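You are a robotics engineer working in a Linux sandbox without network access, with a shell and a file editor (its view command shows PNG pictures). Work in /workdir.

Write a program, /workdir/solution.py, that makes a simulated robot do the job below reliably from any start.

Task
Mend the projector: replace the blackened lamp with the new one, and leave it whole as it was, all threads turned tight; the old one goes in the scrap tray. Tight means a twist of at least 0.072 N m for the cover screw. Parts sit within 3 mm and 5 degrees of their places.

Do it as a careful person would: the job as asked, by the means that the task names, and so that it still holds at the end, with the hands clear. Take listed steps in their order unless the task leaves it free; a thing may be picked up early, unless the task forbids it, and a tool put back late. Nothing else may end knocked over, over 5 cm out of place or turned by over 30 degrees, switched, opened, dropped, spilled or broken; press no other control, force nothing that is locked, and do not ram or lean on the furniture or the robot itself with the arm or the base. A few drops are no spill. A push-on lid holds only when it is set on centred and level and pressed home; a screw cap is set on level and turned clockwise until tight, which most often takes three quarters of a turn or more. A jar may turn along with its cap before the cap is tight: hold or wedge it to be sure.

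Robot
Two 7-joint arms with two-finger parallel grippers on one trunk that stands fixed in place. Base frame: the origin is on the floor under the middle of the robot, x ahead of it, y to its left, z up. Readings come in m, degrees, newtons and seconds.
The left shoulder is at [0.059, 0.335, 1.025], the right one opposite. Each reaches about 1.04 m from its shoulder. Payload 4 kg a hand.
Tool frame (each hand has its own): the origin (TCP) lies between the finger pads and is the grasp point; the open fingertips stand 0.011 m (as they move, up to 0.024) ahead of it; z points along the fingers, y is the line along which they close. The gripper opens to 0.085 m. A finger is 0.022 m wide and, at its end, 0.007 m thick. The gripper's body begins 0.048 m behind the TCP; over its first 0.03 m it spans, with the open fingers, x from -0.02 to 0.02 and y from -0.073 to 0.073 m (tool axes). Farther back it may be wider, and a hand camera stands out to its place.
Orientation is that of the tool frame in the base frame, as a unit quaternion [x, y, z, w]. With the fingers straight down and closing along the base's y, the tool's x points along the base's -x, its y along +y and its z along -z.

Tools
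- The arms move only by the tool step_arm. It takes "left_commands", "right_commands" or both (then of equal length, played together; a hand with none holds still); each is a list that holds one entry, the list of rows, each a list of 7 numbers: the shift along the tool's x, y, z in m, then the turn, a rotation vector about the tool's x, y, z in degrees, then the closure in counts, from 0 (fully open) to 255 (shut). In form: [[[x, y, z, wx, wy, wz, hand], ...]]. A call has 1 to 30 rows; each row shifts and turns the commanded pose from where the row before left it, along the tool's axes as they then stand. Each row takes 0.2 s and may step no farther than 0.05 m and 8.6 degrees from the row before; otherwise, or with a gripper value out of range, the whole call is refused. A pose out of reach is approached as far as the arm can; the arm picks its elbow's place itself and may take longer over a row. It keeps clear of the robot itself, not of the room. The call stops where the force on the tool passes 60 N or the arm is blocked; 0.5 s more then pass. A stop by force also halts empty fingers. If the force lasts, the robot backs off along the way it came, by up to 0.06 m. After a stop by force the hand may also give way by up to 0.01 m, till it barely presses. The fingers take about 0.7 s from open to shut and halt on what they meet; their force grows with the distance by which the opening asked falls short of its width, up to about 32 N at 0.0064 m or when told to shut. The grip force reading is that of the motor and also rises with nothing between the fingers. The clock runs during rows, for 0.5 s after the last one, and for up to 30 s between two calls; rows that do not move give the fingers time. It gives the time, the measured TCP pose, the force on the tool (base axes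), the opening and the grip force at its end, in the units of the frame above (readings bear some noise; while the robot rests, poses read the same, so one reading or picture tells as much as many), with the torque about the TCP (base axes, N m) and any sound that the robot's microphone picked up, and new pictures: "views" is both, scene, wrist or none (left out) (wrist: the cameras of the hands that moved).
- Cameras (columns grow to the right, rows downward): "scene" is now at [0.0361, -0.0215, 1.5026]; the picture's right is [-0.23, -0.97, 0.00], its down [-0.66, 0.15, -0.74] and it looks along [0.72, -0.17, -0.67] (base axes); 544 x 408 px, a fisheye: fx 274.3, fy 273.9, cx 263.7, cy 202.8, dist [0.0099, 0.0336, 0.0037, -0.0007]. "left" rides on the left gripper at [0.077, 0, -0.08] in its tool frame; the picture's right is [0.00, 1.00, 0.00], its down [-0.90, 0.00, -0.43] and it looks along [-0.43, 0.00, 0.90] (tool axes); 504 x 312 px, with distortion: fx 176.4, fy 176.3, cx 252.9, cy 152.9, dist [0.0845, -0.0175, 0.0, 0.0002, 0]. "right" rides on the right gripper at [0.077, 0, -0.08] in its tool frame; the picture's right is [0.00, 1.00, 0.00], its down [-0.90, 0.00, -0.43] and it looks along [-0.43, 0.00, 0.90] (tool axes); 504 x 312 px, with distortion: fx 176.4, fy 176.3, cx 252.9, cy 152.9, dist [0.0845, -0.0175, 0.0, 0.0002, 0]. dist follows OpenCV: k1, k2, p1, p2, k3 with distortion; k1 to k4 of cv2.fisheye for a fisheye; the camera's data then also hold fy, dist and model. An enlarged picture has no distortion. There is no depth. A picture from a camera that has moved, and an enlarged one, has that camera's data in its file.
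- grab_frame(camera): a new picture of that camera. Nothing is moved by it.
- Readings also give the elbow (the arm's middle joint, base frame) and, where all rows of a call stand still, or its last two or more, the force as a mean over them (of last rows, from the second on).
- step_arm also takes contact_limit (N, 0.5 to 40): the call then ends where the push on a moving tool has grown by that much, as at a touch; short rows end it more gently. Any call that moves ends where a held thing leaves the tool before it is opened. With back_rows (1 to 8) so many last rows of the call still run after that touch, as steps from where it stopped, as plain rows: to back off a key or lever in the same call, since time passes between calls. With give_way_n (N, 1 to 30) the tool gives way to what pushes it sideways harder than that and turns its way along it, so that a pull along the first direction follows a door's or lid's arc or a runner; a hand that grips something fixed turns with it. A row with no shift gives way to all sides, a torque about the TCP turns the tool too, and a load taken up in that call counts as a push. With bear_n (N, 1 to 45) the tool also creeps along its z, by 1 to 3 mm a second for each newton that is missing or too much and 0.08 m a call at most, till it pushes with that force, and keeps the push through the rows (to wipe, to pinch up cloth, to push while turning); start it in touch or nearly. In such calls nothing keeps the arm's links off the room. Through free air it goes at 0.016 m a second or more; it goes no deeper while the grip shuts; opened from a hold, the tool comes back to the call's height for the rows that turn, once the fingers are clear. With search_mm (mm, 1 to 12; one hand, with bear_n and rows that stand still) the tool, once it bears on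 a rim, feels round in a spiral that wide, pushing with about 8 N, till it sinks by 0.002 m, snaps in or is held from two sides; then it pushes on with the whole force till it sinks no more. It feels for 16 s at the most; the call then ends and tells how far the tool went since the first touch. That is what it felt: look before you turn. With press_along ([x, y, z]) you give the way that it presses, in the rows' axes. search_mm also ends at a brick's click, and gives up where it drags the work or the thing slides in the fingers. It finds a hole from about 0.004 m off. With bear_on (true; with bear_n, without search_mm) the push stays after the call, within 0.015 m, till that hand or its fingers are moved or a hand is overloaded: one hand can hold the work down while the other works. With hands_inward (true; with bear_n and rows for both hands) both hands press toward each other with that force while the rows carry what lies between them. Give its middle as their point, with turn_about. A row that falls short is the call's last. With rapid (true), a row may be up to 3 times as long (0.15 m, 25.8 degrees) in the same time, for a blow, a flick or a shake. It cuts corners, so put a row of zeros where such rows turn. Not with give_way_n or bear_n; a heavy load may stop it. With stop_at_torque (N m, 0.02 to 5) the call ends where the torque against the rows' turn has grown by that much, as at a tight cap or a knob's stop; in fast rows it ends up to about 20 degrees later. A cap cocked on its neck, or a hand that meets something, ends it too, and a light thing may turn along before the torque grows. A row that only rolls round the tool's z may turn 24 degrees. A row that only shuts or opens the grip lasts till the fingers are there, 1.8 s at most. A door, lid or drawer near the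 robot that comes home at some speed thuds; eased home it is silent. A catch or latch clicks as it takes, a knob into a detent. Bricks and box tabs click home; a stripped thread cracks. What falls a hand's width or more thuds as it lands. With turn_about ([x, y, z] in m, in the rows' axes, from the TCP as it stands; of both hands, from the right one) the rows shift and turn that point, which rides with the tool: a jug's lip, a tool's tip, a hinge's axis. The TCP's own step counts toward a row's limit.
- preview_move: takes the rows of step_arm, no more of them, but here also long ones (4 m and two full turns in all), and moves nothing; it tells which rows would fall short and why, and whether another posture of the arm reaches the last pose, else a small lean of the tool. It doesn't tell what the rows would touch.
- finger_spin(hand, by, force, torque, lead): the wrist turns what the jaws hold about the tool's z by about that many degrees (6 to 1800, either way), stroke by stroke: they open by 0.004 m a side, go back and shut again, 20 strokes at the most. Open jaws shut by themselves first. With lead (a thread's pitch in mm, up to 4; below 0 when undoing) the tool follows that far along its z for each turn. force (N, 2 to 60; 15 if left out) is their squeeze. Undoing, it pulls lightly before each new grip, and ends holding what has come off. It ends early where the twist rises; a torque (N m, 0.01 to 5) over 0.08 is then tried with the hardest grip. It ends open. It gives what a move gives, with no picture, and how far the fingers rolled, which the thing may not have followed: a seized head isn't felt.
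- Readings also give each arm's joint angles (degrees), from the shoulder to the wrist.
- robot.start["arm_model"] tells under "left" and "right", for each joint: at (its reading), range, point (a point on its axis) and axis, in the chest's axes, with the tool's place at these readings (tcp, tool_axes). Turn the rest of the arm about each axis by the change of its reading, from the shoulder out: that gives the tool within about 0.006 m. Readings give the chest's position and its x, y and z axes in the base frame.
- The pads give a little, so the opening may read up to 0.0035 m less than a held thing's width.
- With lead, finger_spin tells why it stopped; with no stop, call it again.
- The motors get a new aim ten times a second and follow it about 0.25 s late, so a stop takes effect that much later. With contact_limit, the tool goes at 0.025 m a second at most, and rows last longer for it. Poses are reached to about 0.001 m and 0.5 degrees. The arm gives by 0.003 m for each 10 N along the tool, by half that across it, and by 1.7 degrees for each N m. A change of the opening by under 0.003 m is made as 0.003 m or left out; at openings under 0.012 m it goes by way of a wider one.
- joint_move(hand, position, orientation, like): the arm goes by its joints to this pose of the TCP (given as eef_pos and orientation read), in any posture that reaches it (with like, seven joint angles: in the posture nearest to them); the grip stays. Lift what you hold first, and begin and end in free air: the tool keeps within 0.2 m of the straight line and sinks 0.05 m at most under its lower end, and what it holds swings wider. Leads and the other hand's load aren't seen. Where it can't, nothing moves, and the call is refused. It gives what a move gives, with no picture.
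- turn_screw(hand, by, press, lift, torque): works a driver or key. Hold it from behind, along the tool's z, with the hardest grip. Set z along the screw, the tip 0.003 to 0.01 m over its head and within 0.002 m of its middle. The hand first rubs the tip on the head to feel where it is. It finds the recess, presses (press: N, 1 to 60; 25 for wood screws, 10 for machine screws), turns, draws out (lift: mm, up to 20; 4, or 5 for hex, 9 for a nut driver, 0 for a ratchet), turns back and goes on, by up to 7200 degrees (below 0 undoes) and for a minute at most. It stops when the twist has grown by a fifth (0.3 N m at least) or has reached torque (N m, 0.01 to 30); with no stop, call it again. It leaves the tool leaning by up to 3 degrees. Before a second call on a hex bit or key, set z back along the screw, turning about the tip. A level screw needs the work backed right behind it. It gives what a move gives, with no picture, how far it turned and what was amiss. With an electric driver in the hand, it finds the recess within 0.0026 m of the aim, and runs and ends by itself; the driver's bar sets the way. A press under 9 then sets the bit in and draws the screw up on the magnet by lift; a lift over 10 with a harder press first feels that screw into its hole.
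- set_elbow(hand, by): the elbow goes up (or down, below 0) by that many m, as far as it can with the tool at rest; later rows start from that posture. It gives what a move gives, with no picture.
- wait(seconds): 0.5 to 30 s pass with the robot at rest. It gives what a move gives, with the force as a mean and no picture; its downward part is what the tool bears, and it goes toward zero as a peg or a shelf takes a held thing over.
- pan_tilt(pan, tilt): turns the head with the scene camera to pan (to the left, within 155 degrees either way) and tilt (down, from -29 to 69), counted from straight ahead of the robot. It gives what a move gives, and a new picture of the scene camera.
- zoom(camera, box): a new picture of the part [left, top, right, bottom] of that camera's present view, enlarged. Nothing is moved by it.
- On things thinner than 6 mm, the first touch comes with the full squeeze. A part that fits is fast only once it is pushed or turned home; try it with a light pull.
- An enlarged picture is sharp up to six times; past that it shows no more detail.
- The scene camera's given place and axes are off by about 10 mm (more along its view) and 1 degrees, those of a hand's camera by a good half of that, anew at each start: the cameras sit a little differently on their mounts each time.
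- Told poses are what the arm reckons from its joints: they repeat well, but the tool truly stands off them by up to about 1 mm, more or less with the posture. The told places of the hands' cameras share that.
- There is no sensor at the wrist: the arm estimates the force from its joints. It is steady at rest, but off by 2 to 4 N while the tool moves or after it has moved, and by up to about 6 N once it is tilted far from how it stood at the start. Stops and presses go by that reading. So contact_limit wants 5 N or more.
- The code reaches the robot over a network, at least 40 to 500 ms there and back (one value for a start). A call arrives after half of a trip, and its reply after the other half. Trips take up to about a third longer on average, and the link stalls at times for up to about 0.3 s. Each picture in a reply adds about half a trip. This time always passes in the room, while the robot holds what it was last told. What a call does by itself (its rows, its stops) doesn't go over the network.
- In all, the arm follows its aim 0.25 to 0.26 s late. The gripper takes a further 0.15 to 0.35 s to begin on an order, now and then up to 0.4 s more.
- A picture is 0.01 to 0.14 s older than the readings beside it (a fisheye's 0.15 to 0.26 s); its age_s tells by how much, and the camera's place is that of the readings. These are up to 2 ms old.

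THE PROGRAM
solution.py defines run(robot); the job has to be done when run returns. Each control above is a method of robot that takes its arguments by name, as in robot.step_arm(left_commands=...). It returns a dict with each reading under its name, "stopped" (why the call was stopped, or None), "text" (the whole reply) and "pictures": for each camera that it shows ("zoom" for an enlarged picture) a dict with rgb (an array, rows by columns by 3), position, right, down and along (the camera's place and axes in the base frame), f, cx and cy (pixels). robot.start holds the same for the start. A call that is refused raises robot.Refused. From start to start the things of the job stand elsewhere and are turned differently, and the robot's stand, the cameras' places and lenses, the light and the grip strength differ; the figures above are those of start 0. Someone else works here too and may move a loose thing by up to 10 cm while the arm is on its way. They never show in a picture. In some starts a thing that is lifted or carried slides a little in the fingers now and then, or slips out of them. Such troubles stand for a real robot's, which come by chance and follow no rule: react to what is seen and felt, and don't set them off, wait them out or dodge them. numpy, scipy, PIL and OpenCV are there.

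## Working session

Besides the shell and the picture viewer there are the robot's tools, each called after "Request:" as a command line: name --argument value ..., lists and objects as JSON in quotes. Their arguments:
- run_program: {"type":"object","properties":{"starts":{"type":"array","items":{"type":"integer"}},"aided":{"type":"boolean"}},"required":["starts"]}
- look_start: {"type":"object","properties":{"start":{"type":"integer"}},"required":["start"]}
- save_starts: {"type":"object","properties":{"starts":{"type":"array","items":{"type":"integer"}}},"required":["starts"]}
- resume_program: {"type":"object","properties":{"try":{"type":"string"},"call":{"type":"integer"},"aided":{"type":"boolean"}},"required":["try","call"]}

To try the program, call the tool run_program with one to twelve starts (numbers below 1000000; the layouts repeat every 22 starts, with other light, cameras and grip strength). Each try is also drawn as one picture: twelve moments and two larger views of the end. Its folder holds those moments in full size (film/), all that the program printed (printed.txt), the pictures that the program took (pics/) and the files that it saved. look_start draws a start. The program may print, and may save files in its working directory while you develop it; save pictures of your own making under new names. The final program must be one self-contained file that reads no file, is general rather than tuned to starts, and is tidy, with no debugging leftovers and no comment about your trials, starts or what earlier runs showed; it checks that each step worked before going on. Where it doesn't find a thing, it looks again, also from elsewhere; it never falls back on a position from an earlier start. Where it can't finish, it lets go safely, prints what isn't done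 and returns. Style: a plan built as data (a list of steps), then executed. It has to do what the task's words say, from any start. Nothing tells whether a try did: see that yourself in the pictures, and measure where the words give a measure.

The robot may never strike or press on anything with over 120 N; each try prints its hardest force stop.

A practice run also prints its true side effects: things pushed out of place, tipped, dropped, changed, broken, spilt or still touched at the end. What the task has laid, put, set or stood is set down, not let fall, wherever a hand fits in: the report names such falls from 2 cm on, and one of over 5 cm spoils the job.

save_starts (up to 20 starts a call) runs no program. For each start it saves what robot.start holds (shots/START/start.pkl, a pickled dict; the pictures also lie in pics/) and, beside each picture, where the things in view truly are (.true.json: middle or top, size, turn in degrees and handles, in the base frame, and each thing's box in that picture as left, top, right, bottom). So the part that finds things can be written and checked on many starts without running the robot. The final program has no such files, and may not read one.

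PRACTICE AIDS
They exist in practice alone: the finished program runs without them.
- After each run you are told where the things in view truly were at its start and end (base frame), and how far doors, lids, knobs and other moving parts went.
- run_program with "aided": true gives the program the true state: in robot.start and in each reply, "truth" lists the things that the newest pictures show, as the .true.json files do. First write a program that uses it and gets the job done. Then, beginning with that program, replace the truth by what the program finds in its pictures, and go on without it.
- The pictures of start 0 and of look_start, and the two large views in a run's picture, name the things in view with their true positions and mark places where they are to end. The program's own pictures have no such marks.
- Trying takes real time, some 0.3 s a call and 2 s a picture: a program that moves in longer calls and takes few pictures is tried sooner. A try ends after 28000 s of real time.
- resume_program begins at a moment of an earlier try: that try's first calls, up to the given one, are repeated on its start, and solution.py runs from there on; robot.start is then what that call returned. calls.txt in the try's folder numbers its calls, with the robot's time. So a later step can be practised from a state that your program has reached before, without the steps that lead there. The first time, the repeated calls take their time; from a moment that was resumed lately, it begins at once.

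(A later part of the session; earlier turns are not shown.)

```bash
cd /workdir && cat src/40*
```

```text
# ---------------------------------------------------------------------------------------------------- the bench

FAIR_MATCH, CLEAR_MATCH, SURE_MATCH = 0.45, 0.6, 0.75
HOVER = 0.085  # a grip begins and ends this far over its place
SPARE_OPENING, ROOMY = 0.016, 0.02
WORK_AREA = 0.48  # round the projector; farther out there may be a wall
ALL_ROUND, HALF_ROUND = range(0, 360, 15), range(-90, 90, 10)
UPRIGHT_LEANS = (0, 5, -5, 10, -10, 15, -15, 20, -20, 25, -25)
LYING_LEANS = (45, 40, 50, 35, 30, 25, 20, 10, 0)
# Where the left hand overlooks the table, mirrored for the right one: heading, tilt, roll, x, y and height.
LOOKOUTS = [(10, 17, 0, 0.53, 0.2, 0.32), (-25, 25, 180, 0.585, 0.09, 0.35), (5, 25, 180, 0.637, 0.385, 0.35)]

Option = namedtuple("Option", "cost arm pose")


class HeldFast(Trouble):
    """A part does not come away under a light pull."""


def cheapest(options, trouble):
    option = min(options, key=lambda option: option.cost, default=Option(np.inf, None, None))
    if option.cost == np.inf:
        raise Trouble(trouble)
    return option


def clearance(boxes, obstacles):
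    """The least gap between two sets of boxes, up to ROOMY."""
    low, high = boxes.min(axis=1)[:, None], boxes.max(axis=1)[:, None]
    apart = np.maximum(low - obstacles.max(axis=1), obstacles.min(axis=1) - high).max(axis=2)
    return min([ROOMY] + [gap_between(boxes[i], obstacles[k]) for i, k in np.argwhere(apart < ROOMY)])


def grasps(part, pose):
    """The poses of a hand that holds the part where it rests, each with a cost."""
    hold = part.hold
    if is_upright(pose):
        headings, leans = yaw_of(pose) + np.array(ALL_ROUND if part.is_round(pose) else (0, 180)), UPRIGHT_LEANS
    else:
        headings, leans = bearing(pose[:3, 2]) + np.array(hold.headings), hold.leans
    floor = min(apply(pose, shape.points)[:, 2].min() for shape in part.shapes) + hold.floor_gap
    for (rank, lean), heading in product(enumerate(leans), headings):
        hand = pointing(heading, lean, 180)
        along = hand[:3, 2]
        tips = apply(pose, hold.height * Z) + PAD_DEPTH * along
        tips += along * max(floor + 0.011 * abs(hand[2, 0]) - tips[2], 0) / along[2]
        yield 0.4 * rank, shifted(hand, tips - fingertips_ahead(hold.width) * along)


class Bench:
    """Keeps track of where the things are, looks for them and carries them about."""

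    def __init__(self, robot):
        self.head, self.arms = Head(robot), [Arm(robot, "left", 1), Arm(robot, "right", -1)]
        self.at_work = None
        self.table = 0.75  # a usual height, till the projector has been seen
        lamp_stances = [resting(0.004, [0]), resting(0.014, range(0, 360, 20), 90)]
        lamp_hold = Hold(0.0247, 0.036, 0.003, (180, 0), LYING_LEANS)
        self.projector = Part("projector", PROJECTOR, [resting(DECK_HEIGHT, ALL_ROUND)])
        self.leaflet = Part("leaflet", LEAFLET, [resting(0.137, ALL_ROUND, -60)])
        self.tray = Part("scrap tray", TRAY, [resting(0, HALF_ROUND)])
        self.driver = Part("screwdriver", DRIVER, [resting(0.0155, ALL_ROUND, 83.5)],
                           Hold(0.035, 0.0735, 0.0065, (180,), (25, 20, 30, 15, 10, 5)))
        self.new_lamp = Part("new lamp", [*LAMP_ENDS, lathe(BULB, LIGHT)], lamp_stances, lamp_hold)
        self.old_lamp = Part("blackened lamp", [*LAMP_ENDS, lathe(BULB, DARK)], lamp_stances, lamp_hold)
        self.shield = Part("heat shield", SHIELD, [resting(0.004, [0]), resting(0.022, range(0, 360, 20), 90)],
                           Hold(0.039, 0.056, 0.003, (180, 0), LYING_LEANS))
        self.cover = Part("cover", COVER, [resting(0.009, HALF_ROUND)], Hold(0.054, 0.054, 0.003, (), ()))
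        self.fitted = [self.old_lamp, self.shield, self.cover]
        self.parts = [self.projector, self.leaflet, self.tray, self.driver, self.new_lamp, *self.fitted]

    # Going about.

    def rest(self, arm):
        arm.travel(shifted(pointing(35 * arm.side), (0.49, 0.4 * arm.side, self.table + 0.31)), self.table + 0.25)
        if arm.is_tangled():
            arm.untangle()

    def make_way(self):
        if self.at_work:
            self.rest(self.at_work)
        self.at_work = None

    def go(self, arm, pose):
        """One arm works at a time: the other one first goes out of its way."""
        if self.at_work is not arm or arm.is_tangled():
            self.make_way()
        self.at_work = arm
        arm.travel(pose, self.table + 0.25)

    def recover(self):
        """After a mishap: open an empty hand and lift it straight up, clear of everything."""
        for arm in self.arms:
            if not arm.held:
                arm.open_to(min(arm.opening + SPARE_OPENING, FULL_OPENING))
            if arm.pose[2, 3] < self.table + 0.24:
                arm.feel_to(shifted(arm.pose, 0.03 * Z), limit=20)
                arm.move(arm.drawn_in(shifted(arm.pose, (self.table + 0.25 - arm.pose[2, 3]) * Z)))
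            if not arm.held:
                arm.open_to(FULL_OPENING)

    def holder(self, part):
        return next((arm for arm in self.arms if arm.held is part), None)

    def usable_arms(self):
        return [arm for arm in self.arms if arm.held] or self.arms

    def known(self, *but):
        return [part for part in self.parts if part.pose is not None and part not in but]

    def obstacles(self, *but):
        return np.reshape([box for part in self.known(*but) for box in part.boxes(part.pose)], (-1, 8, 3))

    def middle_of_work(self):
        return np.array([0.68, 0, self.table] if self.projector.pose is None
                        else [*self.projector.centre[:2], self.table])

    def effort(self, arm, pose, opening, obstacles, rise=HOVER):
        """What it costs to bring the hand down to the pose: infinity where that is out of reach or too tight."""
        strain = arm.strain(pose) + arm.strain(shifted(pose, rise * Z))
        if strain == np.inf:
            return np.inf
        boxes = apply(pose, [shape.box for shape in HAND + fingers(opening)])
        astray = (abs(boxes[..., 1]) > 0.5) & (level_distance(boxes, self.middle_of_work()) > WORK_AREA + 0.14)
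        if boxes[..., 2].min() < self.table or astray.any():
            return np.inf
        gap = clearance(boxes, obstacles)
        return strain + 3 * (1 - gap / ROOMY) if gap > 0.003 else np.inf

    # Finding things.

    def note(self, part, pose):
        part.pose = pose
        if part is self.projector:
            self.table = pose[2, 3] - DECK_HEIGHT
            for inner in self.fitted:
                inner.pose = pose

    def marks(self, part, close):
        """The shapes by which the part is known, from close by or from afar."""
        if part is not self.projector:
            return part.shapes
        return (DECK if close else PROJECTOR) + (COVER if self.cover in self.fitted else [])

    def what_hides(self, part):
        but = [part, self.tray, *([self.cover] if part is self.projector and self.cover in self.fitted else [])]
        return [(other.shapes, other.pose) for other in self.known(*but)]

    def with_what_hides(self, view, part):
        view.in_the_way += self.what_hides(part)
        view.in_the_way += [(arm.held.shapes, arm.pose @ arm.grip) for arm in self.arms if arm.held]
        return view

    def viewpoint(self, part, pose, point, away, slants):
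        """The easiest hand pose for a clear look at a point of the part, from that far and at one of the slants."""
        obstacles, hiding, options = self.obstacles(), self.what_hides(part), []
        for arm, heading, slant in product(self.usable_arms(), ALL_ROUND, slants):
            eye, hand = point - away * pointing(heading, slant)[:3, 2], pointing(heading, slant + 10, 180)
            hand = shifted(hand, eye - apply(hand, arm.mount[:3, 3]))
            cost = self.effort(arm, hand, FULL_OPENING, obstacles, 0) + slants.index(slant)
            if cost < np.inf:
                cost += 2 * distance(arm.pose[:3, 3], eye) + abs(arm.posture(hand).twist - arm.twist) / 180
                options.append(Option(cost + 6 * (1 - part.share_in_sight(pose, eye, hiding)), arm, hand))
        return cheapest(options, f"no hand can look at the {part.name}")

    def examine(self, arm, part, guess, doubt=0.02):
        """Match the part in an enlarged picture of where it is thought to be."""
        middle, radius = apply(guess, part.middle), part.radius
        if part is self.projector:
            middle, radius = apply(guess, 0.04 * Z), 0.06
        view = self.with_what_hides(arm.look(middle, radius + 0.6 * doubt), part)
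        guesses = [turned_about(guess, middle, angle * Z) for angle in ([0] if part.is_round(guess) else [0, -7, 7])]
        if len(part.stances) > 1:
            guesses += part.poses_at([*middle[:2], self.table])
        return locate(view, self.marks(part, True), guesses, doubt, part.slack)

    def verify(self, part, guesses):
        """Take a hand's camera close to each of the guesses, till one of them proves to be the part."""
        found = []
        for guess in guesses:
            if best(found).score > SURE_MATCH:
                break
            try:
                _, arm, pose = self.viewpoint(part, guess, apply(guess, part.middle), 0.22 + part.radius, (30, 45, 15))
            except Trouble:
                continue
            self.go(arm, pose)
            found.append(self.examine(arm, part, self.examine(arm, part, guess, 0.045).pose))
        if best(found).score > CLEAR_MATCH:
            self.note(part, best(found).pose)
        return best(found).score > CLEAR_MATCH

    def lookouts(self, arm):
        return [shifted(pointing(heading * arm.side, tilt, roll), (x, y * arm.side, self.table + height))
                for heading, tilt, roll, x, y, height in LOOKOUTS]

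    def overviews(self):
        """Sets of pictures of the table: first from the head, then from the hands, the nearest lookout first."""
        self.make_way()
        yield self.head.overview(self.middle_of_work())
        stops = [(arm, pose) for arm in self.usable_arms() for pose in self.lookouts(arm)]
        for arm, pose in sorted(stops, key=lambda stop: distance(stop[1][:3, 3], self.middle_of_work())):
            self.go(arm, pose)
            yield arm.overview()

    def sight(self, part, views):
        radius = WORK_AREA + (0.3 if self.projector.pose is None else 0)
        views = [self.with_what_hides(view, part) for view in views]
        return sightings(views, part, self.marks(part, False), self.middle_of_work(), radius)

    def search(self, part):
        for views in self.overviews():
            if self.verify(part, [match.pose for match in self.sight(part, views)[:3] if match.score > FAIR_MATCH]):
                return
        raise Trouble(f"found no {part.name}")

    def find(self, part):
        """A part that has got lost may have dropped back to where it came from, or into its seat."""
        if part.pose is None and not self.holder(part):
            likely = [] if part.origin is None else [part.origin] + [self.projector.pose] * (part is not self.driver)
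            if not self.verify(part, likely):
                self.search(part)

    def confirm(self, arm, part):
        """Make sure of where the part is: someone may have moved it."""
        match = self.examine(arm, part, part.pose)
        if match.score > CLEAR_MATCH:
            self.note(part, match.pose)
        elif not self.verify(part, [part.pose]):
            self.search(part)

    def approach(self, thing, plan, lookout):
        """Go and look at the thing from the lookout for the planned option; plan anew if it is elsewhere."""
        for _ in range(4):
            option, expected = plan(), thing.pose
            self.go(option.arm, lookout(option))
            self.confirm(option.arm, thing)
            if is_near(expected, thing.pose, 0.012, 10):
                self.go(option.arm, lookout(option))
                return option.arm, thing.pose @ inverse(expected) @ option.pose
        raise Trouble(f"the {thing.name} is not where it was seen")

    def free_spots(self, part):
        """Places near the projector where the table or the board is bare and has room for the part, best first."""
        cell, centre = 0.005, self.middle_of_work()
        spots = spots_round(centre, WORK_AREA + 0.07, cell)
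        self.make_way()
        self.head.face(centre)
        view = self.head.look(centre, WORK_AREA + 0.1)
        away = {thing: level_distance(spots, thing.centre) - thing.radius for thing in self.known(self.leaflet)}
        room = cell * np.max([bare_room(view, spots, (away[thing] > 0) & (away[thing] < 0.05))
                              for thing in (self.projector, self.tray, self.driver) if thing in away], axis=0)
        apart = np.min([gaps for thing, gaps in away.items() if thing is not part], axis=0)
        arms = [arm for arm in self.usable_arms() if arm.held or level_distance(arm.shoulder, part.centre) < 0.87]
        handy = np.any([abs(level_distance(spots, arm.shoulder) - 0.56) < 0.14 for arm in arms], axis=0)
        needed, out = 0.07 if part is self.cover else 0.045, level_distance(spots, centre)
        merit = np.minimum(room, needed + 0.03) + 0.5 * np.minimum(apart, 0.14) - 0.1 * out
        merit[~handy | (out > WORK_AREA) | (np.minimum(room, apart) < needed)] = -np.inf
        found = []
        while len(found) < 12 and merit.max() > -np.inf:
            found.append(spots.reshape(-1, 3)[merit.argmax()])
            merit[level_distance(spots, found[-1]) < 0.05] = -np.inf
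        return found

    # Carrying things.  A place is a pose of the part, relative to an anchor, or in the base frame without one.

    def choose_place(self, arm, part, grip, anchor, places):
        base = np.eye(4) if anchor is None else anchor.pose
        obstacles = self.obstacles(part, self.tray, *(self.fitted if anchor is self.projector else []))
        options = [Option(self.effort(arm, base @ place @ inverse(grip), part.hold.width + SPARE_OPENING, obstacles)
                          + rank / len(places), arm, base @ place) for rank, place in enumerate(places)]
        return min(options, key=lambda option: option.cost, default=Option(np.inf, arm, None))

    def choose_grasp(self, part, pose, anchor, places):
        """The easiest way to take the part from the pose to one of the places."""
        obstacles, opening = self.obstacles(part), part.hold.width + SPARE_OPENING
        options = [Option(cost + self.effort(arm, hand, opening, obstacles), arm, hand)
                   for cost, hand in grasps(part, pose) for arm in self.arms]
        chosen, tried = Option(np.inf, None, None), 0
        for cost, arm, hand in sorted(options, key=lambda option: option.cost):
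            if cost >= chosen.cost or tried > 20:
                break
            cost += self.choose_place(arm, part, inverse(hand) @ pose, anchor, places).cost
            tried += cost < np.inf
            if cost < chosen.cost:
                chosen = Option(cost, arm, hand)
        return chosen

    def can_carry(self, part, anchor, places):
        arm = self.holder(part)
        if arm:
            return self.choose_place(arm, part, arm.grip, anchor, places).cost < np.inf
        return self.choose_grasp(part, part.pose, anchor, places).cost < np.inf

    def take(self, part, anchor, places):
        """Pick the part up, with a grip that suits one of the places, and return the arm."""
        def plan():
            return cheapest([self.choose_grasp(part, part.pose, anchor, places or [part.pose])],
                            f"no hand can take the {part.name} to its place")

        if self.holder(part):
            return self.holder(part)
        self.find(part)
        arm, grasp = self.approach(self.projector if part in self.fitted else part, plan,
                                   lambda option: shifted(option.pose, HOVER * Z))
        arm.open_to(part.hold.width + SPARE_OPENING)
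        arm.move(shifted(grasp, 0.05 * Z))
        if arm.feel_to(shifted(grasp, 0.004 * Z)):
            raise Trouble(f"something is in the way of the fingers at the {part.name}")
        arm.settle(grasp)
        arm.open_to(0)
        if not -0.005 < arm.opening - part.hold.width < 0.004:
            raise Trouble(f"the fingers did not get the {part.name}")
        grip = inverse(arm.pose) @ part.pose
        if arm.feel_to(shifted(arm.pose, 0.025 * Z), 0.003, 14 if part is self.cover else 30):
            arm.feel_to(grasp)
            raise HeldFast(f"the {part.name} is still held fast")
        arm.held, arm.grip, part.origin, part.pose = part, grip, part.pose, None
        self.fitted = [inner for inner in self.fitted if inner is not part]
        arm.move(shifted(grasp, HOVER * Z))
        return arm

    def put(self, arm, anchor, places):
        """Set the held part down on the best of the places, let go and look whether it is there."""
        part = arm.held

        def plan():
            return cheapest([self.choose_place(arm, part, arm.grip, anchor, places)], f"no place for the {part.name}")

        def hand_at(place, lift):
            return shifted(place @ inverse(arm.grip), lift * Z)

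        def beside(option):
            hand = hand_at(option.pose, HOVER + 0.01)
            return arm.drawn_in(shifted(hand, -1.2 * part.hold.width * unit(hand[:3, 0] * [1, 1, 0])))

        arm.check_grip()
        if anchor is None:
            place = plan().pose
            self.go(arm, hand_at(place, HOVER))
        else:
            place = self.approach(anchor, plan, beside)[1]
        arm.move(hand_at(place, HOVER))
        arm.check_grip()
        arm.move(hand_at(place, HOVER))
        if not arm.feel_to(hand_at(place, 0.022)):
            arm.settle(hand_at(place, 0.018))
            arm.touch_down(0.028)
        if anchor is self.projector:
            self.push_home(arm, hand_at(place, 0))
        elif abs(arm.pose[2, 3] - hand_at(place, 0)[2, 3]) > 0.012:
            raise Trouble(f"the {part.name} does not rest on the table")
        self.let_go(arm)
        if anchor is self.projector:
            self.check_seat(arm, part)
        else:
            self.confirm(arm, part)

    def let_go(self, arm):
        part, hand = arm.held, arm.pose
        part.pose, arm.held = hand @ arm.grip, None
        if is_upright(part.pose):
            part.pose = turned_about(part.pose, part.pose[:3, 3], swing_between(part.pose[:3, 2], Z))
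        arm.open_to(part.hold.width + SPARE_OPENING)
        arm.feel_to(shifted(hand, 0.04 * Z))
        arm.move(arm.drawn_in(shifted(hand, HOVER * Z)))
        arm.open_to(FULL_OPENING)

    def push_home(self, arm, home):
        """Feel the held part into its seat, if it stands on the rim, and press it down."""
        if 0.0025 < arm.pose[2, 3] - home[2, 3] < 0.018:
            arm.play(arm.still() * 3, search_mm=4, **arm.pressing(10))
        else:
            arm.play(arm.still() * 4, **arm.pressing(10))
        if arm.pose[2, 3] - home[2, 3] > 0.0025:
            arm.check_grip()
            if (arm.pose @ arm.grip - self.projector.pose)[2, 3] > 0.0025:
                raise Trouble(f"the {arm.held.name} does not go into its seat")

    def check_seat(self, arm, part):
        """Look whether the part stands in its seat, and not higher up."""
        others = self.fitted
        self.fitted = others + [part]
        self.confirm(arm, self.projector)
        view = self.with_what_hides(arm.look(part.centre, part.radius + 0.012), part)
        match = best(fit([view], part.shapes, shifted(part.pose, lift * Z), freedom((0.5, 0.5, 1), (0, 0, 0)))
                     for lift in (0, 0.006, 0.013))
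        if match.score < FAIR_MATCH or match.pose[2, 3] - part.pose[2, 3] > 0.004:
            self.fitted, part.pose = others, None if match.score < FAIR_MATCH else match.pose
            raise Trouble(f"the {part.name} is not in its seat")

    def carry(self, part, anchor, places):
        self.put(self.take(part, anchor, places), anchor, places)
```

```bash
cd /workdir && cat src/50* src/60*
```

```text
# ---------------------------------------------------------------------------------------------------- the job

LOOSEN, TIGHTEN = 1, -1  # the way a screw turns, seen from above
BIT_OFFSET = -11.5  # from a screw's slots to the heading of a hand whose driver fits them
LEADS = (10, 22, 10, 34, 10)  # round by round, the driver is set on this far short of the slots and turned into them
ENOUGH_TURN = 24  # with the driver: this frees a tight screw, and takes a snug one well past the twist asked for
STROKE, RISE_PER_STROKE, THREAD_LENGTH = 270, 0.000525, 0.0028  # with the fingers
EVERY_WAY = range(0, 360, 30)

# A swing of the hand round a screw: the headings that are open to it, the one it starts at, and its angle.
Swing = namedtuple("Swing", "merit room start angle")


class Screw:
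    def __init__(self, post):
        self.hole = np.array([*np.multiply(post, MM), COVER_TOP])  # in the projector's frame
        self.slots = None  # their bearing in that frame, when last seen
        self.driven = 0  # how far the driver has turned it since the fingers last did
        self.seated = None  # how far its head is felt over the cover when it is screwed in


class Job(Bench):
    def __init__(self, robot):
        super().__init__(robot)
        self.screws = [Screw(post) for post in POSTS]
        self.driver_home = None

    def hole_of(self, screw):
        return apply(self.projector.pose, screw.hole)

    # The steps of the plan.

    def get_ready(self):
        self.withdraw()
        for arm in self.arms:
            elsewhere = self.lookouts(arm)
            while not arm.calibrate():
                if not elsewhere:
                    raise Trouble(f"the {arm.name} camera does not show its fingers clearly")
                self.go(arm, elsewhere.pop(0))

    def survey(self):
        self.mind_the_leaflet()
        self.search(self.projector)
        self.make_way()
        self.head.calibrate(self.marks(self.projector, False), self.projector.pose)
        self.mind_the_leaflet()
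        for part in (self.tray, self.driver, self.new_lamp):
            self.search(part)

    def stand_ready(self, name):
        """See to it that the part stands upright, where a hand can take it to its seat."""
        part = getattr(self, name)
        for _ in range(4):
            self.find(part)
            upright = is_upright(part.origin if self.holder(part) else part.pose)
            if upright and self.can_carry(part, self.projector, self.seats(part)):
                return
            self.move_to_free_spot(part)
        raise Trouble(f"the {part.name} cannot be stood up within reach")

    def drive_screws(self, way):
        """Turn both screws with the driver, till their slots are seen to have gone round far enough."""
        leads = list(LEADS)
        while True:
            self.put_driver_back()
            to_do = [screw for screw in self.screws if not self.is_driven(screw, way)]
            if not to_do:
                return
            if not leads:
                raise Trouble("the driver does not turn the screws")
            arm, lead = self.take_driver(), leads.pop(0)
            for screw in to_do:
                self.drive(arm, screw, way, lead)

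    def undo_screw(self, number):
        height = 0
        for _ in range(4):
            strokes = max(round((THREAD_LENGTH - height) / RISE_PER_STROKE), 0) + 2
            height, kept_hold = self.spin(self.screws[number], LOOSEN, [STROKE] * strokes)
            if kept_hold and height > 0.85 * THREAD_LENGTH:
                return
        raise Trouble("the screw does not come up")

    def lift_cover(self):
        try:
            self.set_aside("cover")
        except HeldFast:
            self.recover()
            for screw in self.screws:
                self.spin(screw, LOOSEN, [STROKE] * 4)
            raise

    def set_aside(self, name):
        part = getattr(self, name)
        self.find(part)
        if self.holder(part) or level_distance(part.centre, self.projector.pose[:3, 3]) < 0.05:
            yaws = yaw_of(self.projector.pose) + np.array([0, 30, -30, 60, -60])
            self.carry(part, None, part.places(self.free_spots(part), part.stances[0], yaws))

    def scrap_old_lamp(self):
        lamp, spots = self.old_lamp, [0 * X, 0.025 * X, -0.025 * X]
        self.find(lamp)
        if not self.is_in_tray(lamp):
            standing = is_upright(lamp.origin if self.holder(lamp) else lamp.pose)
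            self.carry(lamp, self.tray, lamp.places(spots, lamp.stances[0 if standing else 1], ALL_ROUND))
        if not self.is_in_tray(lamp):
            raise Trouble("the blackened lamp is not in the tray")

    def fit_part(self, name):
        part = getattr(self, name)
        if part not in self.fitted:
            self.stand_ready(name)
            self.carry(part, self.projector, self.seats(part))

    def run_screw_in(self, number):
        """Spin the screw in, till it is down and the fingers slip on it."""
        screw = self.screws[number]
        for strokes in (7, 3, 3, 3):
            if self.spin(screw, TIGHTEN, [STROKE] * strokes)[0] < 0.0008:
                before = self.slots_of(screw)
                kept_hold = self.spin(screw, TIGHTEN, [225])[1]
                if kept_hold and abs(wrapped(self.slots_of(screw) - before, 90)) < 12:
                    return
        raise Trouble("the screw does not go down")

    def withdraw(self):
        for arm in self.arms:
            self.rest(arm)
        self.at_work = None

    def put_away(self):
        self.put_driver_back()
        for arm in self.arms:
            if arm.held:
                self.move_to_free_spot(arm.held)

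    def empty_hands(self):
        """The last resort: lower what is held to where it came from, or else straight down, and let go."""
        for arm in self.arms:
            if arm.held and arm.touch_down(arm.pose[2, 3] - self.table):
                self.let_go(arm)

    # The loose parts.

    def mind_the_leaflet(self):
        """Note where the leaflet stands, if there is one: it is in the way, and it has pictures of the parts."""
        self.leaflet.pose = None
        match = best(self.sight(self.leaflet, next(self.overviews())))
        if match.score > SURE_MATCH:
            self.leaflet.pose = match.pose

    def seats(self, part):
        return [turn(yaw * Z) for yaw in ([0] if part is self.cover else ALL_ROUND)]

    def is_in_tray(self, part):
        return part.pose is not None and all(abs(apply(inverse(self.tray.pose), part.centre)) < (0.06, 0.04, 0.04))

    def move_to_free_spot(self, part):
        """Stand the part on a free spot; if no grip allows that, lay it there so that the next grip will."""
        spots, standing, lying = self.free_spots(part), part.stances[0], part.stances[-1]
        places = part.places(spots, standing, EVERY_WAY)
        if not self.can_carry(part, None, places):
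            onward = [(self.choose_grasp(part, place, None, part.places([spot], standing, EVERY_WAY)).cost, place)
                      for spot in spots[:8] for place in part.places([spot], lying, EVERY_WAY)]
            for most in (2, 4, 8):
                places = [place for cost, place in onward if cost < most]
                if self.can_carry(part, None, places):
                    break
        self.carry(part, None, places)

    def take_driver(self):
        """Pick up the screwdriver; first move the new lamp away, if it stands too close for the fingers."""
        self.find(self.driver)
        self.find(self.new_lamp)
        if level_distance(self.new_lamp.centre, apply(self.driver.pose, self.driver.hold.height * Z)) < 0.08:
            self.move_to_free_spot(self.new_lamp)
        arm = self.take(self.driver, None, [])
        if self.driver_home is None:
            self.driver_home = self.driver.origin
        return arm

    def put_driver_back(self):
        """Lay it where it was found; if it has swung in the fingers, one end may have to touch down first."""
        home = self.driver_home
        if home is not None:
            handle, across = apply(home, self.driver.hold.height * Z), unit(np.cross(home[:3, 2], Z))
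            self.carry(self.driver, None, [turned_about(home, handle, tilt * across) for tilt in (0, 6, -6, 12, 18)])
            self.driver_home = None

    # The screws.

    def slots_of(self, screw):
        """Look straight down into the screw's head, and return the bearing of its slots."""
        def plan():
            return self.viewpoint(self.projector, self.projector.pose, self.hole_of(screw), 0.155, (0,))

        arm = self.approach(self.projector, plan, lambda option: option.pose)[0]
        head = self.projector.pose @ frame(screw.hole + HEAD_HEIGHT * Z)
        match = locate(arm.look(head[:3, 3], 0.01), CROSS, [head @ turn(angle * Z) for angle in range(0, 90, 6)],
                       0.002, lambda pose: freedom((1, 1, 0), (0, 0, 4)))
        if match.score < 0.3:
            raise Trouble("the slots of the screw cannot be made out")
        return yaw_of(inverse(head) @ match.pose)

    def is_driven(self, screw, way):
        if way * screw.driven < ENOUGH_TURN:
            before, screw.slots = screw.slots, self.slots_of(screw)
            if before is not None:
                screw.driven += way * (wrapped(way * (screw.slots - before) - 30, 90) + 30)
        return way * screw.driven >= ENOUGH_TURN

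    def spin(self, screw, way, strokes):
        """Turn the screw with the fingertips.  Returns its height over its seat, and whether they kept hold of it."""
        def plan():
            hole, options = self.hole_of(screw), []
            for arm, tilt in product(self.arms, np.arange(0, 12, 0.5)):
                hand = pointing(arm.bearing_to(hole), tilt, 180)
                hand = shifted(hand, hole - fingertips_ahead(0) * hand[:3, 2])
                options.append(Option(arm.strain(hand) + arm.strain(shifted(hand, 0.012 * Z)) + 5 * tilt, arm, hand))
            return cheapest(options, "no hand reaches the screw")

        def feel(pose):
            """The height at which the shut fingertips touch something near the pose."""
            arm.open_to(0)
            arm.move(shifted(pose, 0.013 * Z))
            if not arm.touch_down(0.018):
                raise Trouble("the cover is not where it was seen")
            touched = arm.pose[2, 3]
            arm.move(shifted(pose, 0.013 * Z))
            return touched

        arm, hand = self.approach(self.projector, plan, lambda at: at.arm.drawn_in(shifted(at.pose, 0.035 * Z)))
        top = feel(shifted(hand, 0.021 * unit(apply(self.projector.pose, COVER_TOP * Z) - self.hole_of(screw))))
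        arm.move(shifted(hand, 0.013 * Z))
        if screw.seated is None:
            screw.seated = feel(hand) - top
        screw.slots, screw.driven = None, 0
        over_cover = 0.0009 - 0.005 * np.hypot(*hand[:2, 2])
        grasp = shifted(hand, (top + over_cover - hand[2, 3]) * Z) @ turn(way * STROKE / 2 * Z)
        arm.open_to(0.017)
        arm.roll_to(grasp, way)
        arm.feel_to(shifted(grasp, MM * Z), 0.002)
        arm.settle(grasp)
        for angle in strokes:
            arm.open_to(0)
            if arm.opening > 0.003:
                arm.roll_to(grasp @ turn(-way * angle * Z), -way)
            kept_hold = arm.opening > 0.003
            arm.open_to(0.017)
            arm.roll_to(grasp, way)
            if not kept_hold:
                break
        arm.move(shifted(grasp, 0.012 * Z))
        arm.roll_to(hand, -way)
        height = feel(hand) - top - screw.seated
        arm.move(arm.drawn_in(shifted(hand, 0.035 * Z)))
        arm.open_to(FULL_OPENING)
        return height, kept_hold

    def driver_over(self, arm, screw, heading, lift):
        """The pose of a hand with that heading whose driver stands upright, that far over the screw."""
        hand = pointing(heading, 68)
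        hand = turn(swing_between(hand[:3, :3] @ arm.grip[:3, 2], Z)) @ hand
        return shifted(hand, self.hole_of(screw) + (HEAD_HEIGHT + lift) * Z - apply(hand, arm.grip[:3, 3]))

    def swing_rooms(self, arm, screw):
        """The unbroken runs of headings through which the hand can swing round the screw."""
        obstacles, runs = self.obstacles(), [[]]
        for heading in arm.bearing_to(self.hole_of(screw)) + np.arange(-120, 121, 3):
            hand = self.driver_over(arm, screw, heading, 0)
            on_own_side = arm.side * apply(hand, -WRIST_TO_TCP * Z)[1] > -0.1
            boxes = apply(hand, [shape.box for shape in HAND])
            if on_own_side and 0.265 < arm.posture(hand).reach < 0.72 and clearance(boxes, obstacles) > 0.002:
                runs[-1].append(heading)
            else:
                runs.append([])
        return [run for run in runs if len(run) > 10]

    def swings(self, arm, screw, way, lead):
        """The swings that take the driver into the slots and on, best first: the longest, and on the arm's outside."""
        radial, swings = arm.bearing_to(self.hole_of(screw)), []
        aligned = radial + wrapped(yaw_of(self.projector.pose) + screw.slots + BIT_OFFSET - radial, 90)
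        for room, fits in product(self.swing_rooms(arm, screw), aligned + np.array([-90, 0, 90])):
            start, end = np.clip([fits - way * lead, fits + way * min(45, 65 - lead)], room[0], room[-1])
            if way * (fits - start) > -3 and way * (end - fits) > 8:
                awkward = abs((start + end) / 2 - radial + 45 * arm.side)
                swings.append(Swing(way * (end - fits) - 0.1 * awkward, room, start, end - start))
        if not swings:
            raise Trouble("there is no room to swing the driver round the screw")
        return sorted(swings, key=lambda swing: -swing.merit)

    def drive(self, arm, screw, way, lead):
        """Set the upright driver into the screw, and swing the hand round it."""
        def short_of_cover(_):
            hand = pointing(handy, 60)
            tip = apply(self.projector.pose, COVER_TOP * Z) + apply(turn(handy * Z), (-0.08, 0, 0.045))
            return shifted(hand, tip - apply(hand, arm.grip[:3, 3]))

        def round_to(heading, step):
            return arc(arm.pose, self.hole_of(screw), wrapped(heading - bearing(arm.pose[:3, 2])), step)

        arm.check_grip()
        first = self.swings(arm, screw, way, lead)[0]
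        handy = min(first.room, key=lambda heading: abs(heading - first.start) / 2000
                    + abs(arm.posture(self.driver_over(arm, screw, heading, 0)).reach - 0.52))
        self.approach(self.projector, lambda: Option(0, arm, arm.pose), short_of_cover)
        arm.move(self.driver_over(arm, screw, handy, 0.025))
        for _, room, start, angle in self.swings(arm, screw, way, lead):
            path = round_to(start, 20) + arc(self.driver_over(arm, screw, start, 0), self.hole_of(screw), angle, 15)
            if room[0] - 5 < handy < room[-1] + 5 and arm.can_follow(path):
                break
        else:
            raise Trouble("the arm cannot swing the driver round the screw")
        arm.play(arm.rows(round_to(start, 6)))
        try:
            arm.check_grip()
            arm.move(self.driver_over(arm, screw, start, 0.008))
            arm.settle(self.driver_over(arm, screw, start, 0.004))
            arm.touch_down(0.01, 5)
            tip = apply(arm.pose, arm.grip[:3, 3])
            arm.play(arm.still() * 2 + arm.rows(arc(arm.pose, tip, angle, 2.5)), **arm.pressing(6))
            arm.play(arm.rows(arc(arm.pose, tip, -way * 5, 2.5)))
        finally:
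            arm.feel_to(shifted(arm.pose, 0.012 * Z), 0.002, 30)
            arm.move(shifted(arm.pose, 0.02 * Z))
            arm.play(arm.rows(round_to(handy, 6)))


# ---------------------------------------------------------------------------------------------------- the plan

Step = namedtuple("Step", "task action arguments")
ATTEMPTS = 4

PLAN = [
    Step("set up the hand cameras", Job.get_ready, ()),
    Step("find the projector, the scrap tray, the screwdriver and the new lamp", Job.survey, ()),
    Step("stand the new lamp within reach", Job.stand_ready, ("new_lamp",)),
    Step("break the cover screws loose", Job.drive_screws, (LOOSEN,)),
    Step("undo the first screw", Job.undo_screw, (0,)),
    Step("undo the second screw", Job.undo_screw, (1,)),
    Step("take the cover off", Job.lift_cover, ()),
    Step("take the heat shield off", Job.set_aside, ("shield",)),
    Step("put the blackened lamp in the scrap tray", Job.scrap_old_lamp, ()),
    Step("fit the new lamp", Job.fit_part, ("new_lamp",)),
    Step("put the heat shield back", Job.fit_part, ("shield",)),
    Step("put the cover back", Job.fit_part, ("cover",)),
    Step("run the first screw in", Job.run_screw_in, (0,)),
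    Step("run the second screw in", Job.run_screw_in, (1,)),
    Step("tighten the cover screws", Job.drive_screws, (TIGHTEN,)),
    Step("take the hands clear", Job.withdraw, ()),
]

RETREAT = [
    Step("lift the hands", Job.recover, ()),
    Step("put away what is held", Job.put_away, ()),
    Step("empty the hands", Job.empty_hands, ()),
    Step("take the hands clear", Job.withdraw, ()),
]


def perform(job, step, refused):
    """Carry the step out, beginning it anew after a mishap, and tell whether it got done."""
    trouble = None
    for _ in range(ATTEMPTS):
        try:
            if trouble:
                job.recover()
            step.action(job, *step.arguments)
            return True
        except (Trouble, refused) as mishap:
            trouble = mishap
    print(f"Could not {step.task}: {trouble}.")
    return False


def run(robot):
    job = Job(robot)
    for number, step in enumerate(PLAN):
        if not perform(job, step, robot.Refused):
            for measure in RETREAT:
                perform(job, measure, robot.Refused)
            print("Not done: " + "; ".join(left.task for left in PLAN[number:-1]) + ".")
            return
    print("The projector is mended.")
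```

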